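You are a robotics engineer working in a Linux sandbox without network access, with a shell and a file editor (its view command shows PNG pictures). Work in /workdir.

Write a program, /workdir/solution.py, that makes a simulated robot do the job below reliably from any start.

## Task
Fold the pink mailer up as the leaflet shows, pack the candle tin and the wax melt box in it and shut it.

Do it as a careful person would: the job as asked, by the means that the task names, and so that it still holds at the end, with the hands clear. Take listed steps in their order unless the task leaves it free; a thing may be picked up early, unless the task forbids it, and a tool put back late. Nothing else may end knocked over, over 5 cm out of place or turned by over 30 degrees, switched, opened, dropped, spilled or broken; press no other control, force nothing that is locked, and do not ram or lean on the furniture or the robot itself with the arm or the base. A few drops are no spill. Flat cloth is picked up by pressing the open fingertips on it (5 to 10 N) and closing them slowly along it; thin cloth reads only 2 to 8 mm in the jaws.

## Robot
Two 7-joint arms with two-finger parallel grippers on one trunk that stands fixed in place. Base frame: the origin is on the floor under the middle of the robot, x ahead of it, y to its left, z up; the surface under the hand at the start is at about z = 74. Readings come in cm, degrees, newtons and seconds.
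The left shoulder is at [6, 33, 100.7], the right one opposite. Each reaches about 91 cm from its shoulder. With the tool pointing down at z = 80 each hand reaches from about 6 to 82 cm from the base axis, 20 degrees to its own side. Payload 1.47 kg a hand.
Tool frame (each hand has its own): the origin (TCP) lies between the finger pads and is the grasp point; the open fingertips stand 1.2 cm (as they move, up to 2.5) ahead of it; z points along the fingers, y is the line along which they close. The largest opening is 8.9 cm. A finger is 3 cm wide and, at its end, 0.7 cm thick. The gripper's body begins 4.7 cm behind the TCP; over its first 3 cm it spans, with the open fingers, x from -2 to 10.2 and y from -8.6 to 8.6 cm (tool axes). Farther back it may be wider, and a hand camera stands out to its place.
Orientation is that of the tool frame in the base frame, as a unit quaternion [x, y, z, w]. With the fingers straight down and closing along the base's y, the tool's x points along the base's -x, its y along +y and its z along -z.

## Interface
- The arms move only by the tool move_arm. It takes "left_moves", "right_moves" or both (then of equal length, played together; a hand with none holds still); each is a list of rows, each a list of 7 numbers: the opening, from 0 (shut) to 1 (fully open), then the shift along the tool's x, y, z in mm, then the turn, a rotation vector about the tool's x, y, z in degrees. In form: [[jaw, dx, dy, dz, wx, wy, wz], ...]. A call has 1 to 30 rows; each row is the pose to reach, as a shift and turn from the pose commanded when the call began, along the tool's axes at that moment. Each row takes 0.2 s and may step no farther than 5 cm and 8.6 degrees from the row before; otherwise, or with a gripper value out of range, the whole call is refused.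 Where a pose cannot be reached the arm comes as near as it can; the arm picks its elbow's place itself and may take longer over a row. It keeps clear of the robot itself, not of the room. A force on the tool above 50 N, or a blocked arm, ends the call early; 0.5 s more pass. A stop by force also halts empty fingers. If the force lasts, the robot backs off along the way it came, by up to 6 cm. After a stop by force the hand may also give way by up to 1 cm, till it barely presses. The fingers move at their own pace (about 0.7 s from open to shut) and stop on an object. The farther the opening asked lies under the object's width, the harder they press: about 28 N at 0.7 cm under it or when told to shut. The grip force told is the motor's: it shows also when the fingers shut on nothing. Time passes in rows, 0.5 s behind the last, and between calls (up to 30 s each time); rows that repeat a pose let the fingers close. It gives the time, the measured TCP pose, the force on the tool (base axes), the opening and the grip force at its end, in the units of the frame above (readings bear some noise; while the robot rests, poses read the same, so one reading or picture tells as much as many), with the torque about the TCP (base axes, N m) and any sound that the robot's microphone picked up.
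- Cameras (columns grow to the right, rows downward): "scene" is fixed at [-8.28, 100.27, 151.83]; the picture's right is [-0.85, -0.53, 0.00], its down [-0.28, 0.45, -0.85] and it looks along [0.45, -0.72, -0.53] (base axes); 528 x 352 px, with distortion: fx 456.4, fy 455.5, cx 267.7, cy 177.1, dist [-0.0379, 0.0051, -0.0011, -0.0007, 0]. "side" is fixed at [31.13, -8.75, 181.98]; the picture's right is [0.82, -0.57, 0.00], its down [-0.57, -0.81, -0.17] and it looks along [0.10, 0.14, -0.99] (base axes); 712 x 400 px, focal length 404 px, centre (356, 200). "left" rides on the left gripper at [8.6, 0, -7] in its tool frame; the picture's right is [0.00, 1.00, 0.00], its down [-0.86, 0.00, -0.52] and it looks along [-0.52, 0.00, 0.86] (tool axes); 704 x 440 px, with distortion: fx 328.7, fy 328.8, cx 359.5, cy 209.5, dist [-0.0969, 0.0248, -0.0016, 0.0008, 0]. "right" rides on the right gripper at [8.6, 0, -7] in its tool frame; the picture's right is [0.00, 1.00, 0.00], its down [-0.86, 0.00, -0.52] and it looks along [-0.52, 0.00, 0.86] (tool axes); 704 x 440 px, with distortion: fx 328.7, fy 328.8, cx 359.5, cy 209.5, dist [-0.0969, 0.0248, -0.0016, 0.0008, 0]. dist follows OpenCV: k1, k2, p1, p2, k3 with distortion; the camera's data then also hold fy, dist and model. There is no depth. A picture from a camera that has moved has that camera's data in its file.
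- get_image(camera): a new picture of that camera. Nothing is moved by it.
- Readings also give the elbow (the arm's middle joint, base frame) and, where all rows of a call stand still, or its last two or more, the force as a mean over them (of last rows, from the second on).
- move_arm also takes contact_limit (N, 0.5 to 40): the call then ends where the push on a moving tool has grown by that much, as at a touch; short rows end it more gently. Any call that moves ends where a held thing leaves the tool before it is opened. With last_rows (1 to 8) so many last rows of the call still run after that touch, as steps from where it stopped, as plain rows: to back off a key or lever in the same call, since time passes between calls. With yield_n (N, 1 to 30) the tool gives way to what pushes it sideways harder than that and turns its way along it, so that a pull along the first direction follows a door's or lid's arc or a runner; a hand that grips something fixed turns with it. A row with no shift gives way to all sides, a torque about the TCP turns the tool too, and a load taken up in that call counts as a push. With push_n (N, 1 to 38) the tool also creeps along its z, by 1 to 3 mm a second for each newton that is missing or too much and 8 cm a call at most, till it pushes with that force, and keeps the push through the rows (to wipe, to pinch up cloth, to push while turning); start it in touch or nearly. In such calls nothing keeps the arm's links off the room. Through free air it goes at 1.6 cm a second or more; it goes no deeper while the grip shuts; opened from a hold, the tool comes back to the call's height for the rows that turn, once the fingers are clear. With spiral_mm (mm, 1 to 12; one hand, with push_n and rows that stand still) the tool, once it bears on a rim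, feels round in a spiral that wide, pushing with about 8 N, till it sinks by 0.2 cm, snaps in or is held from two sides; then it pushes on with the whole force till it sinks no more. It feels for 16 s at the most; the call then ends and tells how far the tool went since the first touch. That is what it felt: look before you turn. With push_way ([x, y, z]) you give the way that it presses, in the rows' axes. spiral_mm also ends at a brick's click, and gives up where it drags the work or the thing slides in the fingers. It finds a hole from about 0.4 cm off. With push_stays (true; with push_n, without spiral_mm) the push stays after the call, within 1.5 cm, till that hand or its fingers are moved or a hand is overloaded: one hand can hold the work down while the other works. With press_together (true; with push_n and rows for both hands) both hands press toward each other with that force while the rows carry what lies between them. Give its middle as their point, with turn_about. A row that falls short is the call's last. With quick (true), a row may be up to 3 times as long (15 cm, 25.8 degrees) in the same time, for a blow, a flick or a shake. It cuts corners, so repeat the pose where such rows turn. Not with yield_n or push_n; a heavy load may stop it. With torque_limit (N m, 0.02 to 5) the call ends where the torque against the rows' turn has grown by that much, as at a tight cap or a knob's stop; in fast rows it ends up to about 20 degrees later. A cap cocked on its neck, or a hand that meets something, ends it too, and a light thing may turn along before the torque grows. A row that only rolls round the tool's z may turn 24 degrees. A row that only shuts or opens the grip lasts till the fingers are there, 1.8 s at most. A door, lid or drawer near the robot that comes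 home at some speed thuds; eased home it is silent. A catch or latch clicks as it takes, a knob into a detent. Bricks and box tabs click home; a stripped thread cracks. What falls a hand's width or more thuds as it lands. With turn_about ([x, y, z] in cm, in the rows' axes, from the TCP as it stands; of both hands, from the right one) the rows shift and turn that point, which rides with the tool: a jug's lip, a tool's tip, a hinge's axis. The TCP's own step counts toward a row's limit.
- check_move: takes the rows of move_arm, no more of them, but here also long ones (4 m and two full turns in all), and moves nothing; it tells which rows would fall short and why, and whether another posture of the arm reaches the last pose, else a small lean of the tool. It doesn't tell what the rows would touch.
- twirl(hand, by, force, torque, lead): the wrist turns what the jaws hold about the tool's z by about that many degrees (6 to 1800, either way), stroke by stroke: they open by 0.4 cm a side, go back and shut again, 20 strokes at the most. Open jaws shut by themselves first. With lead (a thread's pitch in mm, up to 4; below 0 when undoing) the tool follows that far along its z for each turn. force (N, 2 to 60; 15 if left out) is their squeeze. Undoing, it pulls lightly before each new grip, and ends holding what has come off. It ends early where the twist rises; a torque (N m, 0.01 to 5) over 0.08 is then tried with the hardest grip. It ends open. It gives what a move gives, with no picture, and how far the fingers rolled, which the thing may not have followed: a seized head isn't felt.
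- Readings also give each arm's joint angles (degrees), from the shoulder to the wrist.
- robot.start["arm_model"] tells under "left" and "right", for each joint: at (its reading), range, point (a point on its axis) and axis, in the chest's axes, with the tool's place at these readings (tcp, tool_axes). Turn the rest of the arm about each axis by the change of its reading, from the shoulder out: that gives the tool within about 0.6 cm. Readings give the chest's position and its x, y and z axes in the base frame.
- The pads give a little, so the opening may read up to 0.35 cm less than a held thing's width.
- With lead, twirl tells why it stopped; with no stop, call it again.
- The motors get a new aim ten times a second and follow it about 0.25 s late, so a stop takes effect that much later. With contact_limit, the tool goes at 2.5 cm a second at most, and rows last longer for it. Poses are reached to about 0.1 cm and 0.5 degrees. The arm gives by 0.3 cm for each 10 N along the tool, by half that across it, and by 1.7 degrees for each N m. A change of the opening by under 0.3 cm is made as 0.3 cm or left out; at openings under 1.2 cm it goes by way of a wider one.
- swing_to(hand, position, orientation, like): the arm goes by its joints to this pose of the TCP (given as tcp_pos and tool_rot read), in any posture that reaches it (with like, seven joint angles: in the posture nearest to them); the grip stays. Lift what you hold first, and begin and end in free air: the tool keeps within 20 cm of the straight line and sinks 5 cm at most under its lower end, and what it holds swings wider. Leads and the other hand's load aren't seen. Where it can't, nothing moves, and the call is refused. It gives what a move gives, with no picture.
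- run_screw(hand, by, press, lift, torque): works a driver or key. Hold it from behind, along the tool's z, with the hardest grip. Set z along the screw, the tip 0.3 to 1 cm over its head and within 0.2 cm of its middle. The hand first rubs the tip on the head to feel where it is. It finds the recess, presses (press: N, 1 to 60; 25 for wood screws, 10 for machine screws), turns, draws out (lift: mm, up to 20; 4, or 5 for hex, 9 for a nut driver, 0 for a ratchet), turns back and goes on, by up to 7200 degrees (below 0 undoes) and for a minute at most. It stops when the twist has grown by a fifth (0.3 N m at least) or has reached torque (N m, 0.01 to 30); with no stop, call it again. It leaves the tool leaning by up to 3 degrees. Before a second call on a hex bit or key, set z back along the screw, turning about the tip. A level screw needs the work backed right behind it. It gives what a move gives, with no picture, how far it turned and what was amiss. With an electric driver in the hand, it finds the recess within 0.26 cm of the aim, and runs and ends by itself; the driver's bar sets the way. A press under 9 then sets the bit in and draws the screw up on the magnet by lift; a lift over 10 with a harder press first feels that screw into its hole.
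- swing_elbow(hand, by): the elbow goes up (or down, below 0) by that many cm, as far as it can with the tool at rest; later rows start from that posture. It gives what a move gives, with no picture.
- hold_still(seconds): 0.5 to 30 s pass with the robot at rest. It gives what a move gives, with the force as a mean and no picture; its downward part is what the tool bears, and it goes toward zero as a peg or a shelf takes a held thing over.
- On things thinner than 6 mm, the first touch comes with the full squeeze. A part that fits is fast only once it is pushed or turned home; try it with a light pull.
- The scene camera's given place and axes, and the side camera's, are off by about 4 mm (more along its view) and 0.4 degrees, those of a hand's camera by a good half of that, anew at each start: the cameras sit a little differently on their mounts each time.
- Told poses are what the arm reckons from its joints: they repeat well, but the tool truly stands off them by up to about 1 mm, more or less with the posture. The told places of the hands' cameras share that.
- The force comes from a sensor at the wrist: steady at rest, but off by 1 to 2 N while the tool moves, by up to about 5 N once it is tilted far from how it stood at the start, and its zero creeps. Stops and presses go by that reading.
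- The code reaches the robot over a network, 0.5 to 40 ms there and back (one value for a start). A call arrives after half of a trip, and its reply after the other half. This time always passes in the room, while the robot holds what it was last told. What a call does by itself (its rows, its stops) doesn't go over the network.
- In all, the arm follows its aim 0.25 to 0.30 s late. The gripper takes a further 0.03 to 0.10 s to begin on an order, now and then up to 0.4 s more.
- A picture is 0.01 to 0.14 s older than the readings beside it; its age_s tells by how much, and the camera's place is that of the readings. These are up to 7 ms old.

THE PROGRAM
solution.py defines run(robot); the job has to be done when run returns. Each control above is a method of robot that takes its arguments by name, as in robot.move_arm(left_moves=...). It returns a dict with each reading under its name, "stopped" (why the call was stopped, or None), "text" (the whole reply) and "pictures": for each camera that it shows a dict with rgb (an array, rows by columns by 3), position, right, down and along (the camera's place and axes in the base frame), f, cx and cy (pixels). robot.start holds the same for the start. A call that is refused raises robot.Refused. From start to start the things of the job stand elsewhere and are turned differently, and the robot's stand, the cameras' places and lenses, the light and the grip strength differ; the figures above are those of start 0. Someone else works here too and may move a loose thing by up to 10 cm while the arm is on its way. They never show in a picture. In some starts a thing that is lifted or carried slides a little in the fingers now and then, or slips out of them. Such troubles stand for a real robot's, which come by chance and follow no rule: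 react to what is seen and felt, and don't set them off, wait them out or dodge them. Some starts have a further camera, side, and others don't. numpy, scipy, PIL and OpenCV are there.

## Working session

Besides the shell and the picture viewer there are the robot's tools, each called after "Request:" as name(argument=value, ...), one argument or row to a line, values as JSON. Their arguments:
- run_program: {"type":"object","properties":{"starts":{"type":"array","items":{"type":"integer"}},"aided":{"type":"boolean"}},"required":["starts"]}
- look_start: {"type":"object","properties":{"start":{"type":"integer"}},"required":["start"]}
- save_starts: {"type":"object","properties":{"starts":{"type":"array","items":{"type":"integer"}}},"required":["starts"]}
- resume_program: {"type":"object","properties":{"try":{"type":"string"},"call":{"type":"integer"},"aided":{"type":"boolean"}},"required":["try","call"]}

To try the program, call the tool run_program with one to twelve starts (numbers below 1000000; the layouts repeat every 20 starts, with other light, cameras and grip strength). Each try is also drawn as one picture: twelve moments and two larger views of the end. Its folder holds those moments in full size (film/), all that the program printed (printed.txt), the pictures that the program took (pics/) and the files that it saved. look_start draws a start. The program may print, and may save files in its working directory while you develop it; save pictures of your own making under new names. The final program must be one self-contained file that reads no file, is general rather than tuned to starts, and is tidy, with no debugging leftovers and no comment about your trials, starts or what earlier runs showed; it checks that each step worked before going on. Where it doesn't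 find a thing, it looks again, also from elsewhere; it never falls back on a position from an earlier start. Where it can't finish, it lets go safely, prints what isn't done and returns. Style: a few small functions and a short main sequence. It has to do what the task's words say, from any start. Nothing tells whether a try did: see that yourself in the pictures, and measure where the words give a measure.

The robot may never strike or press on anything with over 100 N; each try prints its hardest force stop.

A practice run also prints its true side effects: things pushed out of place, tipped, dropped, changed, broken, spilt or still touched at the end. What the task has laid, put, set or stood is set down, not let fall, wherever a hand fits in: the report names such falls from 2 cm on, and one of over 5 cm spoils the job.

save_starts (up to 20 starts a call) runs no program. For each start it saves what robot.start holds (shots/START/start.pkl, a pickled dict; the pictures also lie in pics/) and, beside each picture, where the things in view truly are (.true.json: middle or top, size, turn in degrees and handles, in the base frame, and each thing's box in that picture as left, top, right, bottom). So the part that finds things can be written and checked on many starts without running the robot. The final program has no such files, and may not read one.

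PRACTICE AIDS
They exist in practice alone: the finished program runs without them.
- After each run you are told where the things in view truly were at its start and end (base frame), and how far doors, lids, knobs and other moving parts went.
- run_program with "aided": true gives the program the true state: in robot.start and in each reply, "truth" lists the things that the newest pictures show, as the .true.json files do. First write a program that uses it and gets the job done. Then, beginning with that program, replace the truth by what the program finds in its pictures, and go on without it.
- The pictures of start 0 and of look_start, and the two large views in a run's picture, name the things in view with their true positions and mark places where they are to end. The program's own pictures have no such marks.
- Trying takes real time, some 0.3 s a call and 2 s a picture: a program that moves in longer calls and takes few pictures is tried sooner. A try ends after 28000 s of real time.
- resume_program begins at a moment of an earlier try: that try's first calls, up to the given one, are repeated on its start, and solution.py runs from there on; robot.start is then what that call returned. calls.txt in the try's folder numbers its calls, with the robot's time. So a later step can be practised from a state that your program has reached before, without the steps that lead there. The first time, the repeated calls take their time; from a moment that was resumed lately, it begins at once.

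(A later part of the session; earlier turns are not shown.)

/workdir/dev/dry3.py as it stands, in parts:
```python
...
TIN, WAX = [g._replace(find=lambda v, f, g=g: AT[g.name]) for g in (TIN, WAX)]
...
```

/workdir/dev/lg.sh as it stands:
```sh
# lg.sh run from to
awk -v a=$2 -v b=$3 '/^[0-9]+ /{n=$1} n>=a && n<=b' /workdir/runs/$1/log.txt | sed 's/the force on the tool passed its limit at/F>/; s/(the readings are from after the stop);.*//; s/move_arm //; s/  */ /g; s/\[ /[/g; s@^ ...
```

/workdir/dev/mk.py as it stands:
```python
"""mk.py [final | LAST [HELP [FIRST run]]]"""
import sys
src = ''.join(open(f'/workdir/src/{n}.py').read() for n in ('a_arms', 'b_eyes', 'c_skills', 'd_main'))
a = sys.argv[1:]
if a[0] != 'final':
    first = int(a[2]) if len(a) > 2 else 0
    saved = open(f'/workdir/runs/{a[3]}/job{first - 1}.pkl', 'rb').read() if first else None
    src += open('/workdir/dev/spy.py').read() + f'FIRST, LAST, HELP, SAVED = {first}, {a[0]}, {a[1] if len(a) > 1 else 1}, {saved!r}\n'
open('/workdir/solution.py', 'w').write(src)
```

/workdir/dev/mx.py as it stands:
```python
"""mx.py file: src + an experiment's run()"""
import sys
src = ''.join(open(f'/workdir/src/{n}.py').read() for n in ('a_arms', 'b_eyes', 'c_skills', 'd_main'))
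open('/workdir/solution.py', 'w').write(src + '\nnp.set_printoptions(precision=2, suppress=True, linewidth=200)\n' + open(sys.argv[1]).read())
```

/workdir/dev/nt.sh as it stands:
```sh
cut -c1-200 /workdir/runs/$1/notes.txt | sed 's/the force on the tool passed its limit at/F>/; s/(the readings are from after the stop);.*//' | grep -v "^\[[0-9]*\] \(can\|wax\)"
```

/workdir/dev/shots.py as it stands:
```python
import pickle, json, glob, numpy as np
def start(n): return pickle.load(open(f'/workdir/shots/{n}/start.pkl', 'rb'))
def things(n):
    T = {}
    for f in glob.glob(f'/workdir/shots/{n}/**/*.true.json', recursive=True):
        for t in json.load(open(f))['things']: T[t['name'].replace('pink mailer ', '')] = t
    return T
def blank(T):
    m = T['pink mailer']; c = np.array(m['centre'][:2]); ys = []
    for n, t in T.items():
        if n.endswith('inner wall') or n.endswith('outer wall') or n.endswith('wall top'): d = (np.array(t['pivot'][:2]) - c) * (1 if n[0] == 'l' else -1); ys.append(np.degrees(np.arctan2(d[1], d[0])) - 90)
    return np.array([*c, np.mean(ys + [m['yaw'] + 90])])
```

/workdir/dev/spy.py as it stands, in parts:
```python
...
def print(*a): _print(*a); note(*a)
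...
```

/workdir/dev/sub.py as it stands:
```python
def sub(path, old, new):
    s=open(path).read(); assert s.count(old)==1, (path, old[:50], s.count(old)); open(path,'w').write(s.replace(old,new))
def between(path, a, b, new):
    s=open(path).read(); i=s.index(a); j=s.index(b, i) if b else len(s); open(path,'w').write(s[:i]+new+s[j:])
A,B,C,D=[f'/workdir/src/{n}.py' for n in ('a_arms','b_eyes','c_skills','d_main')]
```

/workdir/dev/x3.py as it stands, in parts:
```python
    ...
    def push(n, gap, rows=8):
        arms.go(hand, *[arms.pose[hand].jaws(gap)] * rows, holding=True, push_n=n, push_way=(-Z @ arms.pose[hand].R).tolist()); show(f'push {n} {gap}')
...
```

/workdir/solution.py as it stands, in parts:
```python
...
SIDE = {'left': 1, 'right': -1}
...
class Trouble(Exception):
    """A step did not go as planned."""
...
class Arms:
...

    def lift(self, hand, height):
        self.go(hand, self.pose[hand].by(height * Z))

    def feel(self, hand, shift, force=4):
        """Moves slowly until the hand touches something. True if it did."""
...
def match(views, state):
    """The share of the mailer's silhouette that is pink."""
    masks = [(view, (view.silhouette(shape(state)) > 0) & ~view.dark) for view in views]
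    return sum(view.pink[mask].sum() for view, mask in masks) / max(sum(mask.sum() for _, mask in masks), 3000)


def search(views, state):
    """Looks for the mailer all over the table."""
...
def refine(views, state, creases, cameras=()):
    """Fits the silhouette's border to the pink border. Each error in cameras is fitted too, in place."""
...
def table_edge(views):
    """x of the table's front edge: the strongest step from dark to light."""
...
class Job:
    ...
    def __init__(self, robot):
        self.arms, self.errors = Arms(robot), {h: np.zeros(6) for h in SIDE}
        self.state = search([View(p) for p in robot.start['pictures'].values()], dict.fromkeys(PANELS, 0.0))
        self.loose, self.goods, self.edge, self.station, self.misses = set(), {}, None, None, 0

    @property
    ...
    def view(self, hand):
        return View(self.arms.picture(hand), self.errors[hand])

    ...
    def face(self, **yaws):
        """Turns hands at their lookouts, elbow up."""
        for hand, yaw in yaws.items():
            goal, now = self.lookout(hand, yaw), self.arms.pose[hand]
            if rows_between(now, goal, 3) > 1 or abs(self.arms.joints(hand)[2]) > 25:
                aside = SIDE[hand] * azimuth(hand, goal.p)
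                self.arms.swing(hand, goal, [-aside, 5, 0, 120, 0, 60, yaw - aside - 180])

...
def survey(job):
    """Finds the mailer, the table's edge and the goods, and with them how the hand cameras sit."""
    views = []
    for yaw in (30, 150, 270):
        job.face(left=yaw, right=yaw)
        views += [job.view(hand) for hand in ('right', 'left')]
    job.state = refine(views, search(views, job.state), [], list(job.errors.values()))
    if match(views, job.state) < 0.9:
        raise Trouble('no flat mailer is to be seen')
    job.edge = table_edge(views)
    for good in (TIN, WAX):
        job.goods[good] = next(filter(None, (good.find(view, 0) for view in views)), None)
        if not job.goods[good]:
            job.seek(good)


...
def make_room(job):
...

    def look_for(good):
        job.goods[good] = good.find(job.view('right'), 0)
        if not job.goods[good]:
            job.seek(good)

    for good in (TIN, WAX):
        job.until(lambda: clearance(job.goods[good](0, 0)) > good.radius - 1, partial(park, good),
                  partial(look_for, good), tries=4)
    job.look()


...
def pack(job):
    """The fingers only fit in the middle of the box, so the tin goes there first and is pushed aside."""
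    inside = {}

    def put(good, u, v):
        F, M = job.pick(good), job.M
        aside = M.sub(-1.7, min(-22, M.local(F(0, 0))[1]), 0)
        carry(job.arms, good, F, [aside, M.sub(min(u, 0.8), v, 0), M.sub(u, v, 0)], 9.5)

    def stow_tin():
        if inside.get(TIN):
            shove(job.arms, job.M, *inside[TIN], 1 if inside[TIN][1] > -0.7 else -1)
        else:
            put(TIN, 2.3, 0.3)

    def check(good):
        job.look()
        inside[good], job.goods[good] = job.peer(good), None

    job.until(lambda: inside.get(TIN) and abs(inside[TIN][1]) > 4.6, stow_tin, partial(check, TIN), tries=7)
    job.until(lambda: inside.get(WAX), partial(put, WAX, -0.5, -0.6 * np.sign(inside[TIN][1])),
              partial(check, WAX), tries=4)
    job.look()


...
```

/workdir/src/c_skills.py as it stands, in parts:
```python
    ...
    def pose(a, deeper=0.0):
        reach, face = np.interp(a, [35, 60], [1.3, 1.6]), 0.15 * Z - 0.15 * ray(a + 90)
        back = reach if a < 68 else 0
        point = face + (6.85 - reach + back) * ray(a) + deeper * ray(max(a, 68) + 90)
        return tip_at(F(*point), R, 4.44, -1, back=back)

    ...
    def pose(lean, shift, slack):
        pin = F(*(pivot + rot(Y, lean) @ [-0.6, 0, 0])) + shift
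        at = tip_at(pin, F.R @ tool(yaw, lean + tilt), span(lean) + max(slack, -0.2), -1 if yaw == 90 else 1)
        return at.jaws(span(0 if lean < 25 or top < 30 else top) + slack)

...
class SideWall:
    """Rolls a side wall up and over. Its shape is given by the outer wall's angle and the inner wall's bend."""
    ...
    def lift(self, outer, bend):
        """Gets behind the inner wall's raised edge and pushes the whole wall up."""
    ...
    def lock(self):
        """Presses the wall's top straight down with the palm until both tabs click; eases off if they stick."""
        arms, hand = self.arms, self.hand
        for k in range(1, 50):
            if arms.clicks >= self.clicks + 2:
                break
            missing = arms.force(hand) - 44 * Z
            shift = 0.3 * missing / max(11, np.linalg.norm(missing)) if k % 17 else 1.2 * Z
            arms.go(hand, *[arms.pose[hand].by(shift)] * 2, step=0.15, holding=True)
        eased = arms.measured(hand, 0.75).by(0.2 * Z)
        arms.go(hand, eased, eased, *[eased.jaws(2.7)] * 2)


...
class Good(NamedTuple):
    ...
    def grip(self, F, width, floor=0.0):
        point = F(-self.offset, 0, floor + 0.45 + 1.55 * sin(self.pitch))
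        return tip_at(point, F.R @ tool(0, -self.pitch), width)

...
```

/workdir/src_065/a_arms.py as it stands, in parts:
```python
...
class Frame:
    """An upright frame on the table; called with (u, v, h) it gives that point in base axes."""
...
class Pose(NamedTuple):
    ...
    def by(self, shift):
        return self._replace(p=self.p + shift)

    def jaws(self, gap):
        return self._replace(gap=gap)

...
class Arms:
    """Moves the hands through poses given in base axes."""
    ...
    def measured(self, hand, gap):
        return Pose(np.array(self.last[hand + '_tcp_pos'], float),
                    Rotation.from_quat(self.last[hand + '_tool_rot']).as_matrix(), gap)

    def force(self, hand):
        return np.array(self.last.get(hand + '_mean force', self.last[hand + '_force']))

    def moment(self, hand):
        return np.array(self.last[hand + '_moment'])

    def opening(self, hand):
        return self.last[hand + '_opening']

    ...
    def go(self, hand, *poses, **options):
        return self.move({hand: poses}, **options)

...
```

Request:
resume_program(
  try="064_start16",
  call=217,
  aided=true,
)

```text
start 16: the program crashed; ended at 559 s after 10 calls; force stops 1, the hardest at 56 N; side effects: mailer right side is still touched; mailer right inner is still touched; mailer left side is still touched; mailer left roll is still touched; mailer left inner is still touched; picture: runs/067_start16/film.png
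truly, at the start (base frame, cm): pink mailer middle [33.8, 10.5, 74.1], turned -100.0 degrees; candle tin middle [31.8, -26.0, 75.3], turned 49.0 degrees; pink mailer inside top [34.2, 10.4, 74.3], turned -100.0 degrees; wax melt box middle [43.0, -22.6, 75.0], turned -169.0 degrees; pink mailer left back ear middle [44.7, 20.2, 74.1], turned to 0.0 degrees (shut 90.0, open 0.0); pink mailer back wall middle [42.8, 8.9, 74.1], turned to -0.0 degrees (shut 90.0, open 0.0); pink mailer left outer wall middle [36.1, 23.1, 74.1], turned to -0.0 degrees (shut 90.0, open 0.0); pink mailer left lid wing middle [53.5, 17.8, 74.1], turned to 0.0 degrees (shut 90.0, open 0.0); pink mailer left wall top middle [36.8, 26.8, 74.1], turned to 0.0 degrees (shut 90.0, open 0.0); pink mailer lid middle [51.6, 7.3, 74.1], turned to -0.0 degrees (shut 90.0, open 0.0); pink mailer right inner wall middle [30.2, -9.5, 74.1], turned to 0.0 degrees (shut 90.0, open 0.0); pink mailer left inner wall middle [37.5, 30.5, 74.1], turned to 0.0 degrees (shut 90.0, open 0.0); red pillar candle middle [30.9, -44.0, 77.5], turned 90.0 degrees; pink mailer right wall top middle [30.9, -5.8, 74.1], turned to 0.0 degrees (shut 90.0, open 0.0); pink mailer left front ear middle [27.1, 23.4, 74.1], turned to -0.0 degrees (shut 90.0, open 0.0); pink mailer right back ear middle [40.6, -2.4, 74.1], turned to 0.0 degrees (shut 90.0, open 0.0)
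truly, at the end (base frame, cm): pink mailer middle [41.0, 12.2, 74.2], turned -89.0 degrees; candle tin middle [31.8, -26.0, 75.3], turned 49.0 degrees; wax melt box middle [58.3, -14.0, 75.0], turned -20.0 degrees; pink mailer left outer wall middle [40.7, 21.5, 77.7], turned to 89.7 degrees (shut 90.0, open 0.0); pink mailer left inner wall middle [40.7, 20.9, 77.6], turned to 86.1 degrees (shut 90.0, open 0.0); pink mailer right wall top middle [41.1, 3.2, 81.2], turned to 86.5 degrees (shut 90.0, open 0.0); pink mailer right inner wall middle [41.1, 3.5, 77.8], turned to 93.8 degrees (shut 90.0, open 0.0); pink mailer right outer wall middle [41.2, 2.8, 77.7], turned to 89.7 degrees (shut 90.0, open 0.0); pink mailer left front ear middle [37.6, 21.1, 77.4], turned to 89.5 degrees (shut 90.0, open 0.0); pink mailer left wall top middle [40.7, 21.2, 81.1], turned to 94.3 degrees (shut 90.0, open 0.0); pink mailer left back ear middle [43.9, 21.3, 77.6], turned to 89.5 degrees (shut 90.0, open 0.0); pink mailer right front ear middle [38.1, 3.1, 77.5], turned to 89.5 degrees (shut 90.0, open 0.0); pink mailer right back ear middle [44.3, 3.2, 77.6], turned to 89.5 degrees (shut 90.0, open 0.0); pink mailer right lid wing middle [47.1, 1.6, 86.7], turned to 0.1 degrees (shut 90.0, open 0.0); pink mailer front wall middle [35.3, 12.0, 77.6], turned to 90.9 degrees (shut 90.0, open 0.0); pink mailer back wall middle [46.6, 12.3, 77.7], turned to 89.2 degrees (shut 90.0, open 0.0)
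truly, parts that move: pink mailer left back ear turns from 90 (shut) to 0 (open) degrees: 0 at the start, 0 to 90 on the way, 89.5 at the end; pink mailer back wall turns from 90 (shut) to 0 (open) degrees: -0 at the start, -0 to 89.2 on the way, 89.2 at the end; pink mailer left outer wall turns from 90 (shut) to 0 (open) degrees: -0 at the start, -0 to 90.4 on the way, 89.7 at the end; pink mailer left lid wing turns from 90 (shut) to 0 (open) degrees: 0 at the start, -1.5 to 0 on the way, -1.5 at the end; pink mailer left wall top turns from 90 (shut) to 0 (open) degrees: 0 at the start, 0 to 94.3 on the way, 94.3 at the end; pink mailer lid turns from 90 (shut) to 0 (open) degrees: -0 at the start, -0 to -0 on the way, -0 at the end; pink mailer right inner wall turns from 90 (shut) to 0 (open) degrees: 0 at the start, 0 to 93.8 on the way, 93.8 at the end; pink mailer left inner wall turns from 90 (shut) to 0 (open) degrees: 0 at the start, 0 to 122.4 on the way, 86.1 at the end
Traceback (most recent call last):
  File "solution.py", line 1263, in run
    arms.go(hand, *[arms.pose[hand].by(0.3 * missing / max(11, np.linalg.norm(missing)))] * 2, step=0.15, holding=True)
    ~~~~~~~^^^^^^^^^^^^^^^^^^^^^^^^^^^^^^^^^^^^^^^^^^^^^^^^^^^^^^^^^^^^^^^^^^^^^^^^^^^^^^^^^^^^^^^^^^^^^^^^^^^^^^^^^^^^
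  File "solution.py", line 169, in go
    return self.move({hand: poses}, **options)
           ~~~~~~~~~^^^^^^^^^^^^^^^^^^^^^^^^^^
  File "solution.py", line 189, in move
    raise Trouble(why)
<run_path>.Trouble: stopped in row 3 (left hand): the force on the tool passed its limit at 56 N (the readings are from after the stop); the commanded pose is now the measured one
```

```bash
cd /workdir && cat runs/067_start16/o.txt; for s in 28 29 36 20 35; do echo "-- $s"; awk '/^[0-9]+ /{w=$3} w~/lock$/ && /^[0-9]/{printf "%s", ($0~/click/)?" *":" "} w~/lock$/ && /^   [lr]/{print}' runs/066_start$s/log.txt | sed 's/  */ /g; s/\[ /[/g' | awk '{c=($1=="*")?"*":""; n=($1=="*")?2:1; gsub(/[\[\]]/,""); if ($0 ~ / 7[789]\.[0-9]* F/ && $(n+7) !~ /o=0.9[56]x/) printf "%s%s%s:%.0f ", c, $n, $(n+3), $(n+6)} END{print ""}' | cut -c1-700; done
```

```text
3 556.0 cmd [40.67 21.19 78.  ] [40.65 21.22 78.07] [ 4.1 -1.6 16.1] 0.92 clicks 0  [90.0, 68.6, 111.4]
4 557.1 cmd [40.71 21.17 77.7 ] [40.6  21.23 77.84] [ 8.7 -2.3 25.4] 0.96 clicks 2  [89.7, 83.9, 96.5]
5 558.3 cmd [40.84 21.13 77.43] [40.54 21.27 77.72] [ 8.5 -7.  40.5] 0.96 clicks 2  [89.6, 92.7, 87.6]
-- 28
r79.49:18 r79.19:17 r78.62:17 r78.28:17 r78.21:22 r78.12:27 r78.08:31 r78.04:38 r78.02:38 r78.01:40 r77.99:44 r77.98:44 r77.92:1 l78.97:11 l78.72:11 l78.46:11 *l77.96:21 
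-- 29
r78.57:5 r78.33:5 r78.16:15 r78.07:21 r78.03:26 r77.99:30 r77.96:35 r77.94:39 r77.77:37 r77.87:1 l78.94:7 l78.28:5 l78.09:15 *l77.84:28 l78.07:0 
-- 36
r79.09:10 r78.68:7 r78.68:14 r78.62:19 r78.36:20 r78.27:23 r78.24:27 r78.13:32 r78.09:36 r78.09:40 r78.07:39 r78.05:44 r78.05:43 r78.04:42 r77.87:39 r77.99:1 l78.88:9 l78.58:9 l78.28:10 l78.18:18 *l77.97:23 l78.08:0 
-- 20
r79.27:12 r78.81:14 r78.74:26 r78.53:26 r78.36:26 r78.24:30 r78.16:36 r78.14:37 r78.11:42 r78.08:40 r78.07:43 r78.06:42 r78.05:45 r78.05:42 r78.06:17 r78.06:23 r78.06:31 r78.06:39 r78.06:40 r78.04:44 r78.04:44 r77.91:38 r78.11:-1 l78.78:7 l78.49:8 l78.07:17 *l77.91:24 
-- 35
r79.24:11 r78.79:8 r78.45:7 r78.21:9 r78.17:13 r78.08:19 r78.05:23 r78.05:28 r78.02:32 r77.94:38 r77.76:38 l79.04:8 l78.71:9 l78.45:9 l78.29:13 l78.16:18 *l78.02:23 l78.22:-0 
```

```bash
cd /workdir && cat > /tmp/e.py <<'E'
exec(open('/workdir/dev/sub.py').read())
between(C, "    def lock(self):", "        eased = arms.measured", '''    def push(self, most):
        """One small step toward a straight press on the wall's top."""
        missing = self.arms.force(self.hand) - 44 * Z
        lower = self.arms.pose[self.hand].by(most * missing / max(11, np.linalg.norm(missing)))
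        self.arms.go(self.hand, lower, lower, step=0.15, holding=True)

    def lock(self):
        """Presses with the palm until both tabs click, and a little on. Eases off if they stick."""
        arms, hand = self.arms, self.hand
        for k in range(1, 50):
            if arms.clicks >= self.clicks + 2:
                break
            if k % 17 == 0:
                arms.lift(hand, 1.2)
            self.push(0.3)
        self.push(0.25)
''')
E
python3 /tmp/e.py; awk '/^[0-9]+ /' runs/066_start20/log.txt | grep -n "side_walls" | head -12 | cut -c1-90; sh dev/nt.sh 066_start20 | grep -B2 -A2 "== 5"
cat > dev/x5.py <<'E'
def run(robot):
    arms = Arms(robot); out = open('o.txt', 'w', buffering=1); hand = 'right'
    arms.pose[hand] = arms.pose[hand].jaws(0.75); arms.pose['left'] = arms.pose['left'].jaws(arms.opening('left'))
    def truth():
        T = {t['name']: t for c in ('scene', 'left') for t in robot.get_image(camera=c).get('truth', [])}
        return [T.get(f'pink mailer {n}', {}).get('now') for n in ('right outer wall', 'right wall top', 'right inner wall', 'front wall', 'back wall', 'right front ear', 'right back ear')]
    def show(tag):
        print(tag, np.array(arms.last[hand + '_tcp_pos']), arms.force(hand), arms.moment(hand), arms.opening(hand), arms.grip(hand), 'clicks', arms.clicks, truth(), file=out)
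    wall = SideWall(arms, hand, Frame(41, 12, 0))
    for k in range(13):
        wall.push(0.3)
        if k % 2 == 0: show(k)
E
python3 dev/mx.py dev/x5.py
```

```text
140:176 swing_to fold_side_walls/face/swing t=463.1 
141:177 move_arm fold_side_walls/hold t=466.3 
142:178 move_arm fold_side_walls/hold/press/bear/feel t=468.1 stopped in row 6 (left hand)
143:179 move_arm fold_side_walls/hold/press/bear t=469.3 
144:180 move_arm fold_side_walls/hold/press t=470.3 
145:181 move_arm fold_side_walls/lift t=477.4 
146:182 move_arm fold_side_walls/lift t=478.7 
147:183 move_arm fold_side_walls/lift t=480.9 
148:184 move_arm fold_side_walls/pull_upright t=483.7 
149:185 move_arm fold_side_walls/pull_upright/bear/feel t=485.7 stopped in row 7 (left han
150:186 move_arm fold_side_walls/pull_upright/bear t=486.9 
151:187 move_arm fold_side_walls/pull_upright t=489.6 
[160] (41.4,12.0,0.0) e(-0.1,0.0,0.3) LFE=88/88 LBE=86/84
[175] (41.4,12.1,0.3) e(-0.1,0.0,0.1) RFE=82/84 RBE=81/79
[175] == 5 done t=457 
[212] lock heard: click, click
[217] (41.2,12.0,0.3) e(-0.0,0.0,0.0) LFE=88/83 ROW=90/90 RWT=82/90 RIW=98/90
```

Request:
resume_program(
  try="066_start20",
  call=188,
  aided=true,
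)

```text
start 20: the program ran to its end; ended at 510 s after 27 calls; force stops 0; side effects: mailer left front ear is still touched; mailer left back ear is still touched; mailer right side is still touched; mailer right roll is still touched; mailer right inner is still touched; mailer left dust is still touched; picture: runs/068_start20/film.png
truly, at the start (base frame, cm): pink mailer middle [34.8, 12.0, 74.1], turned -102.0 degrees; candle tin middle [42.7, -19.0, 75.3], turned -169.0 degrees; pink mailer inside top [35.2, 11.9, 74.3], turned -102.0 degrees; wax melt box middle [35.8, -30.7, 75.0], turned -170.0 degrees; pink mailer back wall middle [43.7, 10.1, 74.1], turned to -0.0 degrees (shut 90.0, open 0.0); pink mailer left back ear middle [45.9, 21.4, 74.1], turned to 0.0 degrees (shut 90.0, open 0.0); pink mailer lid middle [52.4, 8.2, 74.1], turned to -0.0 degrees (shut 90.0, open 0.0); pink mailer left lid wing middle [54.6, 18.8, 74.1], turned to 0.0 degrees (shut 90.0, open 0.0); pink mailer left outer wall middle [37.5, 24.5, 74.1], turned to -0.0 degrees (shut 90.0, open 0.0); pink mailer left wall top middle [38.2, 28.2, 74.1], turned to 0.0 degrees (shut 90.0, open 0.0); pink mailer right back ear middle [41.1, -1.1, 74.1], turned to 0.0 degrees (shut 90.0, open 0.0); pink mailer right lid wing middle [50.1, -2.3, 74.1], turned to 0.0 degrees (shut 90.0, open 0.0); pink mailer front wall middle [25.9, 13.9, 74.1], turned to 0.0 degrees (shut 90.0, open 0.0); pink mailer left inner wall middle [39.0, 31.9, 74.1], turned to 0.0 degrees (shut 90.0, open 0.0); pink mailer tuck flap middle [60.8, 6.4, 74.1], turned to -0.0 degrees (shut 90.0, open 0.0); pink mailer right outer wall middle [32.1, -0.5, 74.1], turned to -0.0 degrees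 (shut 90.0, open 0.0)
truly, at the end (base frame, cm): pink mailer middle [41.4, 12.1, 74.1], turned -90.0 degrees; candle tin middle [57.2, -11.9, 75.3], turned -120.0 degrees; pink mailer inside top [41.8, 12.1, 74.3], turned -90.0 degrees; wax melt box middle [35.8, -30.7, 75.0], turned -170.0 degrees; pink mailer right inner wall middle [41.4, 3.4, 77.6], turned to 89.8 degrees (shut 90.0, open 0.0); pink mailer right outer wall middle [41.4, 2.8, 77.6], turned to 89.6 degrees (shut 90.0, open 0.0); pink mailer right front ear middle [38.4, 3.1, 77.4], turned to 89.5 degrees (shut 90.0, open 0.0); pink mailer right wall top middle [41.4, 3.1, 81.0], turned to 90.6 degrees (shut 90.0, open 0.0); pink mailer right back ear middle [44.6, 3.1, 77.5], turned to 89.5 degrees (shut 90.0, open 0.0); pink mailer left back ear middle [44.5, 21.2, 77.5], turned to 88.3 degrees (shut 90.0, open 0.0); pink mailer left front ear middle [38.3, 21.1, 77.4], turned to 90.6 degrees (shut 90.0, open 0.0); pink mailer left outer wall middle [41.3, 24.9, 74.2], turned to 0.1 degrees (shut 90.0, open 0.0); pink mailer left lid wing middle [47.4, 22.9, 86.5], turned to -1.6 degrees (shut 90.0, open 0.0); pink mailer left wall top middle [41.3, 28.7, 74.2], turned to -0.6 degrees (shut 90.0, open 0.0); pink mailer front wall middle [35.8, 12.1, 77.6], turned to 91.1 degrees (shut 90.0, open 0.0); pink mailer back wall middle [47.1, 12.2, 77.6], turned to 89.0 degrees (shut 90.0, open 0.0)
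truly, parts that move: pink mailer back wall turns from 90 (shut) to 0 (open) degrees: -0 at the start, -0 to 135.9 on the way, 89 at the end; pink mailer left back ear turns from 90 (shut) to 0 (open) degrees: 0 at the start, -1.3 to 147.7 on the way, 88.3 at the end; pink mailer lid turns from 90 (shut) to 0 (open) degrees: -0 at the start, -2.4 to 5 on the way, -2.4 at the end; pink mailer left lid wing turns from 90 (shut) to 0 (open) degrees: 0 at the start, -2 to 0.2 on the way, -1.6 at the end; pink mailer left outer wall turns from 90 (shut) to 0 (open) degrees: -0 at the start, -0.1 to 0.2 on the way, 0.1 at the end; pink mailer left wall top turns from 90 (shut) to 0 (open) degrees: 0 at the start, -0.7 to 2.1 on the way, -0.6 at the end; pink mailer right back ear turns from 90 (shut) to 0 (open) degrees: 0 at the start, -1.9 to 139.8 on the way, 89.5 at the end; pink mailer right lid wing turns from 90 (shut) to 0 (open) degrees: 0 at the start, 0 to 0.2 on the way, 0 at the end
```

```bash
cd /workdir && sh dev/lg.sh 066_start20 187 189 | cut -c1-120; cat runs/068_start20/o.txt
```

```text
187 fold_side_walls/pull_upright t=489.6 
 l p=[41.43 21.84 81.4 ] F=[0. 0.67 11.64] o=1.84 g=0.0 q=[-1 -3 17 150 13 32 96]
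188 fold_side_walls/roll t=493.0 
 l p=[41.4 21.77 81.41] F=[-0.8 1. 10.7] o=1.84 g=0.0 q=[-1 -3 17 150 13 32 96]
 r p=[41.06 3.15 79.72] F=[-1.7 -7.4 17.3] o=1.12 g=11.8 q=[168 -37 -114 127 -79 50 -74]
189 fold_side_walls/lock t=494.2 
 l p=[41.4 21.77 81.4 ] F=[-1.1 0.9 10.9] o=1.84 g=0.0 q=[-1 -3 17 150 13 32 96]
 r p=[41.07 3.07 79.27] F=[0.3 -4.7 12.1] o=1.01 g=8.0 q=[167 -40 -112 127 -82 53 -73]
0 [41.07  3.08 79.25] [ 0.1 -4.8 12.4] [-0.03 -0.1  -0.05] 1.01 8.2 clicks 0 [90.4, 57.3, 121.4, 91.3, None, 90.0, 90.0]
2 [41.    3.05 78.36] [ 1.3 -2.   6.4] [ 0.03 -0.11  0.02] 0.92 4.4 clicks 0 [90.4, 60.2, 119.4, 91.2, None, 90.0, 90.0]
4 [41.01  3.06 78.17] [-1.  -5.5 14.6] [0.   0.16 0.02] 0.92 4.5 clicks 0 [90.3, 61.0, 118.6, 91.2, None, 90.0, 90.0]
6 [40.99  3.08 78.03] [-2.5 -8.4 25.6] [-0.08  0.49 -0.04] 0.92 4.9 clicks 0 [90.1, 68.2, 111.8, 91.2, None, 89.6, 89.6]
8 [41.    3.07 77.98] [-0.9 -5.6 32.4] [-0.16  0.83 -0.12] 0.92 4.3 clicks 0 [90.0, 69.7, 110.1, 91.2, None, 89.6, 89.6]
10 [40.97  3.06 77.74] [ 1.2 -1.1 35.5] [-0.43  1.21 -0.15] 0.92 4.8 clicks 2 [89.6, 88.7, 91.7, 91.1, 89.0, 89.5, 89.5]
12 [40.95  3.06 77.69] [-0.4 -1.3 41. ] [-0.43  1.14 -0.32] 0.92 5.5 clicks 2 [89.6, 90.6, 89.8, 91.1, 89.0, 89.5, 89.5]
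```

```bash
cd /workdir && sh dev/lg.sh 066_start20 190 213 | grep "^ r" | cut -c1-70 | awk 'NR%2==1'; for s in 28 29 36 37 39 22 24 25 26 30 35; do n=$(grep -m1 "lock heard" runs/066_start$s/notes.txt | tr -dc '0-9' | cut -c1-3); echo "$s: $(sh dev/lg.sh 066_start$s $((n-1)) $((n-1)) | grep '^ r' | cut -c1-62) $(grep -m1 -A1 'lock heard' runs/066_start$s/notes.txt | tail -1 | grep -o 'RWT=[0-9]*')"; done
```

```text
 r p=[41.08 3.04 78.9 ] F=[0.6 -3.4 9.8] o=0.92 g=7.3 q=[167 -41 -113 
 r p=[41.07 3.05 78.8 ] F=[-1.5 -7.9 21.4] o=0.92 g=17.6 q=[167 -41 -1
 r p=[41.11 3.08 78.53] F=[-1.2 -6.5 25.9] o=0.92 g=18.1 q=[167 -41 -1
 r p=[41.1 3.04 78.24] F=[-0.9 -5.2 30.5] o=0.92 g=17.1 q=[167 -42 -11
 r p=[41.1 3.03 78.14] F=[0.2 -2.5 36.8] o=0.92 g=18.3 q=[167 -42 -114
 r p=[41.11 3.03 78.08] F=[1.2 -0.5 40. ] o=0.92 g=18.0 q=[167 -42 -11
 r p=[41.11 3.03 78.06] F=[-0.4 -1.3 42.3] o=0.92 g=17.9 q=[167 -42 -1
 r p=[41.11 3.02 78.05] F=[0.4 0.6 41.9] o=0.92 g=18.1 q=[167 -42 -114
 r p=[41.05 2.92 78.06] F=[2.4 5.4 23.1] o=0.92 g=18.0 q=[167 -42 -113
 r p=[41.05 2.92 78.06] F=[-0.9 -3.1 38.6] o=0.92 g=18.2 q=[167 -42 -1
 r p=[41.06 2.92 78.04] F=[-1.2 -3.8 44.3] o=0.92 g=18.4 q=[167 -42 -1
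 r p=[41.07 2.91 77.91] F=[1.4 2.9 38.2] o=0.95 g=18.0 q=[167 -42 -113
28:  r p=[40.91 3.11 77.98] F=[-0.3 -2.2 43.8] o=0.96 g=10.4 q=[16 RWT=85
29:  r p=[40.82 3.28 77.94] F=[-1.4 -3.4 38.9] o=0.95 g=5.0 q=[166 
36:  r p=[40.97 2.96 78.04] F=[0.7 -0.6 42.5] o=0.97 g=15.9 q=[166 RWT=84
37:  r p=[40.88 3.02 78. ] F=[1.7 1.5 37.1] o=0.96 g=9.1 q=[166 -4 
39:  r p=[40.91 3.23 77.97] F=[-1.8 -5.3 39.1] o=0.97 g=5.8 q=[167 
22:  r p=[40.79 3.03 77.96] F=[0.7 -1.7 39.4] o=0.96 g=6.3 q=[166  
24:  r p=[40.75 3.17 77.97] F=[-0.3 -3.6 38.7] o=0.96 g=6.0 q=[166 
25:  r p=[40.92 2.96 77.99] F=[-0.2 -3.3 39.6] o=0.92 g=5.9 q=[166 
26:  r p=[40.88 2.91 77.95] F=[-0.2 -2.9 40.2] o=0.95 g=7.5 q=[166 
30:  r p=[41.06 2.9 77.89] F=[-0.7 -3.9 38.7] o=0.92 g=6.7 q=[167  
35:  r p=[46.24 3.16 77.94] F=[-0.3 -3.1 38. ] o=0.96 g=5.5 q=[166 
```

```bash
cd /workdir && cat > dev/x5.py <<'E'
def run(robot):
    arms = Arms(robot); out = open('o.txt', 'w', buffering=1); hand = 'right'
    arms.pose[hand] = arms.pose[hand].jaws(0.75); arms.pose['left'] = arms.pose['left'].jaws(arms.opening('left'))
    def truth():
        T = {t['name']: t for c in ('left',) for t in robot.get_image(camera=c).get('truth', [])}
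        return [T.get(f'pink mailer {n}', {}).get('now') for n in ('right outer wall', 'right wall top', 'right inner wall')]
    def show(tag):
        print(tag, np.array(arms.last[hand + '_tcp_pos']), arms.force(hand), arms.opening(hand), arms.grip(hand), 'clicks', arms.clicks, (arms.last['stopped'] or '')[:40], truth() if arms.clicks else '', file=out)
    wall = SideWall(arms, hand, Frame(41, 12, 0))
    show('start')
    up = arms.pose[hand].by(1.2 * Z)
    arms.go(hand, up, up, *[up.jaws(1.3)] * 2, *[up.jaws(0.85)] * 2, holding=True); show('regrip')
    for k in range(10):
        wall.push(0.3); show(k)
        if arms.clicks > 1: break
    wall.push(0.25); show('on')
E
python3 dev/mx.py dev/x5.py;  sh dev/lg.sh 066_start20 189 193 | grep -v "^ l" | cut -c1-130
```

```text
189 fold_side_walls/lock t=494.2 
 r p=[41.07 3.07 79.27] F=[0.3 -4.7 12.1] o=1.01 g=8.0 q=[167 -40 -112 127 -82 53 -73]
190 fold_side_walls/lock t=495.4 
 r p=[41.08 3.04 78.9 ] F=[0.6 -3.4 9.8] o=0.92 g=7.3 q=[167 -41 -113 127 -82 52 -72]
191 fold_side_walls/lock t=496.6 
 r p=[41.07 3.04 78.81] F=[-0.7 -5.2 14.3] o=0.92 g=18.0 q=[167 -41 -113 127 -83 52 -72]
192 fold_side_walls/lock t=497.8 
 r p=[41.07 3.05 78.8 ] F=[-1.5 -7.9 21.4] o=0.92 g=17.6 q=[167 -41 -113 127 -83 52 -72]
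193 fold_side_walls/lock t=499.0 
 r p=[41.08 3.05 78.74] F=[-2.4 -8. 25.6] o=0.92 g=17.5 q=[167 -41 -113 127 -83 52 -72]
```

Request:
resume_program(
  try="066_start20",
  call=203,
  aided=true,
)

```text
start 20: the program ran to its end; ended at 518 s after 7 calls; force stops 0; side effects: mailer left front ear is still touched; mailer left back ear is still touched; mailer right side is still touched; mailer right roll is still touched; mailer right inner is still touched; picture: runs/069_start20/film.png
truly, at the start (base frame, cm): pink mailer middle [34.8, 12.0, 74.1], turned -102.0 degrees; candle tin middle [42.7, -19.0, 75.3], turned -169.0 degrees; pink mailer inside top [35.2, 11.9, 74.3], turned -102.0 degrees; wax melt box middle [35.8, -30.7, 75.0], turned -170.0 degrees; pink mailer back wall middle [43.7, 10.1, 74.1], turned to -0.0 degrees (shut 90.0, open 0.0); pink mailer left back ear middle [45.9, 21.4, 74.1], turned to 0.0 degrees (shut 90.0, open 0.0); pink mailer lid middle [52.4, 8.2, 74.1], turned to -0.0 degrees (shut 90.0, open 0.0); pink mailer left lid wing middle [54.6, 18.8, 74.1], turned to 0.0 degrees (shut 90.0, open 0.0); pink mailer left outer wall middle [37.5, 24.5, 74.1], turned to -0.0 degrees (shut 90.0, open 0.0); pink mailer left wall top middle [38.2, 28.2, 74.1], turned to 0.0 degrees (shut 90.0, open 0.0); pink mailer right back ear middle [41.1, -1.1, 74.1], turned to 0.0 degrees (shut 90.0, open 0.0); pink mailer right lid wing middle [50.1, -2.3, 74.1], turned to 0.0 degrees (shut 90.0, open 0.0); pink mailer front wall middle [25.9, 13.9, 74.1], turned to 0.0 degrees (shut 90.0, open 0.0); pink mailer left inner wall middle [39.0, 31.9, 74.1], turned to 0.0 degrees (shut 90.0, open 0.0); pink mailer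 tuck flap middle [60.8, 6.4, 74.1], turned to -0.0 degrees (shut 90.0, open 0.0); pink mailer right outer wall middle [32.1, -0.5, 74.1], turned to -0.0 degrees (shut 90.0, open 0.0)
truly, at the end (base frame, cm): pink mailer middle [41.4, 12.0, 74.1], turned -90.0 degrees; candle tin middle [57.2, -11.9, 75.3], turned -120.0 degrees; pink mailer inside top [41.8, 12.0, 74.3], turned -90.0 degrees; wax melt box middle [35.8, -30.7, 75.0], turned -170.0 degrees; pink mailer right outer wall middle [41.4, 2.6, 77.6], turned to 89.7 degrees (shut 90.0, open 0.0); pink mailer right inner wall middle [41.4, 3.3, 77.7], turned to 90.2 degrees (shut 90.0, open 0.0); pink mailer right front ear middle [38.3, 3.0, 77.4], turned to 89.5 degrees (shut 90.0, open 0.0); pink mailer right wall top middle [41.4, 3.0, 81.1], turned to 90.2 degrees (shut 90.0, open 0.0); pink mailer right back ear middle [44.6, 3.0, 77.5], turned to 89.5 degrees (shut 90.0, open 0.0); pink mailer left back ear middle [44.6, 21.1, 77.5], turned to 86.7 degrees (shut 90.0, open 0.0); pink mailer left front ear middle [38.3, 21.0, 77.4], turned to 89.0 degrees (shut 90.0, open 0.0); pink mailer left outer wall middle [41.3, 24.8, 74.2], turned to 0.1 degrees (shut 90.0, open 0.0); pink mailer left lid wing middle [47.5, 22.7, 86.5], turned to -1.5 degrees (shut 90.0, open 0.0); pink mailer left wall top middle [41.3, 28.6, 74.2], turned to -0.6 degrees (shut 90.0, open 0.0); pink mailer front wall middle [35.8, 12.0, 77.6], turned to 91.1 degrees (shut 90.0, open 0.0); pink mailer back wall middle [47.1, 12.0, 77.6], turned to 88.7 degrees (shut 90.0, open 0.0)
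truly, parts that move: pink mailer back wall turns from 90 (shut) to 0 (open) degrees: -0 at the start, -0 to 88.9 on the way, 88.7 at the end; pink mailer left back ear turns from 90 (shut) to 0 (open) degrees: 0 at the start, 0 to 88.1 on the way, 86.7 at the end; pink mailer lid turns from 90 (shut) to 0 (open) degrees: -0 at the start, -0 to -0 on the way, -0 at the end; pink mailer left lid wing turns from 90 (shut) to 0 (open) degrees: 0 at the start, -1.8 to 0 on the way, -1.5 at the end; pink mailer left outer wall turns from 90 (shut) to 0 (open) degrees: -0 at the start, -0 to 0.1 on the way, 0.1 at the end; pink mailer left wall top turns from 90 (shut) to 0 (open) degrees: 0 at the start, -0.6 to 0 on the way, -0.6 at the end; pink mailer right back ear turns from 90 (shut) to 0 (open) degrees: 0 at the start, 0 to 90.1 on the way, 89.5 at the end; pink mailer right lid wing turns from 90 (shut) to 0 (open) degrees: 0 at the start, 0 to 0 on the way, 0 at the end
```

```bash
cd /workdir && cat runs/069_start20/o.txt
```

```text
start [41.09  3.05 78.05] [ 0.7 -2.2 44.8] 0.95 18.0 clicks 0  
regrip [40.93  2.91 77.96] [ 3.87  8.54 17.48] 0.92 2.1 clicks 0  
0 [40.92  2.91 77.95] [ 1.9  4.  22.9] 0.92 2.0 clicks 0  
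1 [40.92  2.92 77.92] [-0.3 -1.5 30.9] 0.95 2.2 clicks 0  
2 [40.93  2.93 77.72] [ 0.7  1.2 31.2] 0.95 2.7 clicks 2  [89.6, 90.2, 90.1]
on [40.88  2.89 77.74] [ 0.5 -1.4  1.6] 0.95 1.8 clicks 2 stopped in row 1 (right hand): the held  [89.7, 90.2, 90.2]
```

```bash
cd /workdir && cat > /tmp/e.py <<'E'
exec(open('/workdir/dev/sub.py').read())
between(C, "    def lock(self):", "        eased = arms.measured", '''    def lock(self):
        """Presses with the palm until both tabs click. If they stick it grips anew, loosely, as tight pads rub."""
        arms, hand = self.arms, self.hand
        for k in range(48):
            if arms.clicks >= self.clicks + 2:
                break
            if k % 14 == 7:
                eased = arms.pose[hand].by(arms.force(hand) * Z / 40)
                arms.go(hand, *[eased.jaws(gap) for gap in (1.3, 1.3, 0.85, 0.85)], holding=True)
            self.push(0.3)
        self.push(0.25)
''')
sub(C, '''        eased = arms.measured(hand, 0.75).by(0.2 * Z)
''', '''        eased = arms.measured(hand, arms.pose[hand].gap).by(0.2 * Z)
''')
E
python3 /tmp/e.py; sh dev/lg.sh 066_start36 125 132 | cut -c1-140;  sh dev/lg.sh 066_start29 299 303 | cut -c1-140; sh dev/lg.sh 066_start39 249 251 | cut -c1-140
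```

```text
125 face/swing t=298.5 
 l p=[38.47 33.18 100.03] F=[-0.2 0.2 0.5] o=8.67 g=0.1 q=[-7 -27 -1 137 12 74 -111]
126 face/swing t=300.9 
 r p=[31.54 -6.24 100.05] F=[-0.5 -0.2 0.2] o=8.88 g=0.2 q=[43 -28 0 141 8 58 49]
127 fold_back_wall/hold t=303.9 
 r p=[30.94 -2.51 77.39] F=[-0.51 0.06 -0.01] o=0.0 g=20.8 q=[89 8 -34 150 112 14 -36]
128 bear/feel t=305.8 stopped in row 6 (right hand): touch
 r p=[30.91 -2.53 76.62] F=[-0.6 -0.1 1.3] o=0.0 g=21.9 q=[89 10 -34 149 115 15 -39]
129 press/bear t=306.9 
 r p=[30.91 -2.54 76.48] F=[-3.14 -3.36 13.22] o=0.0 g=21.3 q=[89 10 -34 149 116 16 -40]
130 hold/press t=307.9 
 r p=[30.9 -2.56 76.48] F=[0.9 0.3 13. ] o=0.0 g=21.1 q=[89 10 -34 149 118 16 -42]
131 fold_back_wall/raise_back t=313.5 
 l p=[57.06 5.65 79.45] F=[0.48 -1.64 1.08] o=0.44 g=3.5 q=[17 45 15 80 -8 71 -75]
 r p=[30.89 -2.56 76.48] F=[1.25 0.44 12.91] o=0.0 g=21.2 q=[89 10 -34 149 118 16 -42]
132 fold_back_wall/raise_back t=316.2 stopped in row 9 (left hand): the held thing left the tool; 
 l p=[51.89 7.45 91.43] F=[1.4 0.1 -0.5] o=0.32 g=23.0 q=[13 14 18 108 -5 59 -74]
 r p=[30.83 -2.58 76.57] F=[-1.8 -0.6 3.7] o=0.0 g=21.5 q=[89 10 -34 150 118 16 -42]
[132] Setback: the tuck flap slipped
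299 pick/take t=708.0 
 r p=[62.02 -22.48 80.08] F=[-0.2 -0.1 -0.3] o=6.8 g=0.1 q=[22 29 -11 108 4 39 -151]
300 pick/take t=710.3 
 r p=[61.99 -22.52 76.82] F=[-0.37 -0.36 -0.25] o=6.8 g=0.0 q=[22 33 -12 109 7 35 -153]
301 pick/take t=711.5 
 r p=[62.05 -22.39 76.94] F=[-0.35 -0.35 -0.03] o=4.6 g=19.8 q=[23 33 -12 109 7 35 -152]
302 put/carry t=712.9 stopped in row 6 (right hand): the held thing left the tool; 
 r p=[62.06 -22.37 86.44] F=[-0.5 -0.6 -0.2] o=3.8 g=0.1 q=[23 23 -13 106 3 47 -150]
[302] Setback: the wax melt box slipped out
303 pack/let_go t=714.1 
 l p=[38.79 32.57 100.5 ] F=[-0.2 0.45 0.28] o=8.88 g=0.1 q=[-9 -29 2 138 13 72 86]
 r p=[62.09 -22.36 86.95] F=[-0.42 -0.26 -0.11] o=3.8 g=0.0 q=[23 22 -13 106 3 48 -150]
249 pick/take t=607.4 
 r p=[64.22 -11.29 76.95] F=[-0.07 -0.99 1.08] o=5.36 g=27.4 q=[37 46 -15 87 -9 51 -78]
250 put/carry t=609.6 stopped in row 8 (right hand): the held thing left the tool; 
 r p=[62.73 -11.28 86.47] F=[0.1 -1. 1.1] o=4.55 g=0.1 q=[38 34 -14 90 -12 58 -82]
[250] Setback: the candle tin slipped out
251 pack/let_go t=610.8 
 l p=[39.37 32.2 100.54] F=[-0.18 -0.29 -0.13] o=8.88 g=0.0 q=[-7 -27 1 137 13 72 79]
 r p=[62.7 -11.35 86.97] F=[-0.24 -1.07 0.94] o=4.55 g=0.0 q=[38 33 -14 90 -12 59 -82]
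```

```bash
cd /workdir && cat > /tmp/e.py <<'E'
exec(open('/workdir/dev/sub.py').read())
between(D, "    views = []\n    for yaw in (30, 150, 270):", "    job.edge = table_edge(views)", '''    for yaws in ((30, 150, 270), (210, 90, 30), (30, 150, 270)):
        job.errors, views = {hand: np.zeros(6) for hand in SIDE}, []
        for yaw in yaws:
            job.face(left=yaw, right=yaw)
            views += [job.view(hand) for hand in ('right', 'left')]
        job.state = refine(views, search(views, job.state), [], list(job.errors.values()))
        if match(views, job.state) > 0.9:
            break
    else:
        raise Trouble('no flat mailer is to be seen')
''')
sub(D, "self.arms, self.errors = Arms(robot), {h: np.zeros(6) for h in SIDE}\n", "self.arms = Arms(robot)\n")
sub(D, "        self.loose, self.goods, self.edge, self.station, self.misses = set(), {}, None, None, 0\n", """        self.loose = set()      # the creases whose angles are measured
        self.errors, self.goods, self.edge, self.station, self.misses = {}, {}, None, None, 0
""")
sub(D, "partial(look_for, good), tries=4)", "partial(look_for, good), tries=6)")
sub(D, "partial(check, WAX), tries=4)", "partial(check, WAX), tries=6)")
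sub(A, '''    def lift(self, hand, height):
        self.go(hand, self.pose[hand].by(height * Z))

''', '')
E
python3 /tmp/e.py; python3 dev/mk.py final; python3 - <<'E'
import re
s=open('/workdir/solution.py').read()
for n in sorted(set(re.findall(r'def (\w+)',s))):
    if len(re.findall(r'\b'+n+r'\b',s))<2 and not n.startswith('__'): print('unused',n)
print(max(map(len,s.split('\n'))), s.count('\n'))
E
grep -n "arms.lift\|\.lift(" solution.py; python3 -m pyflakes solution.py 2>&1 | head; python3 dev/dry3.py 15 2>&1 | tail -2
python3 dev/mk.py 9 0
```

```text
unused run
120 1259
1174:            wall.lift(outer * (outer > 6), max(17, state[hand + ' inner wall']))
python3.13: No module named pyflakes
The mailer is folded, packed and shut.
15 t 658.4999999999998 calls 173
```

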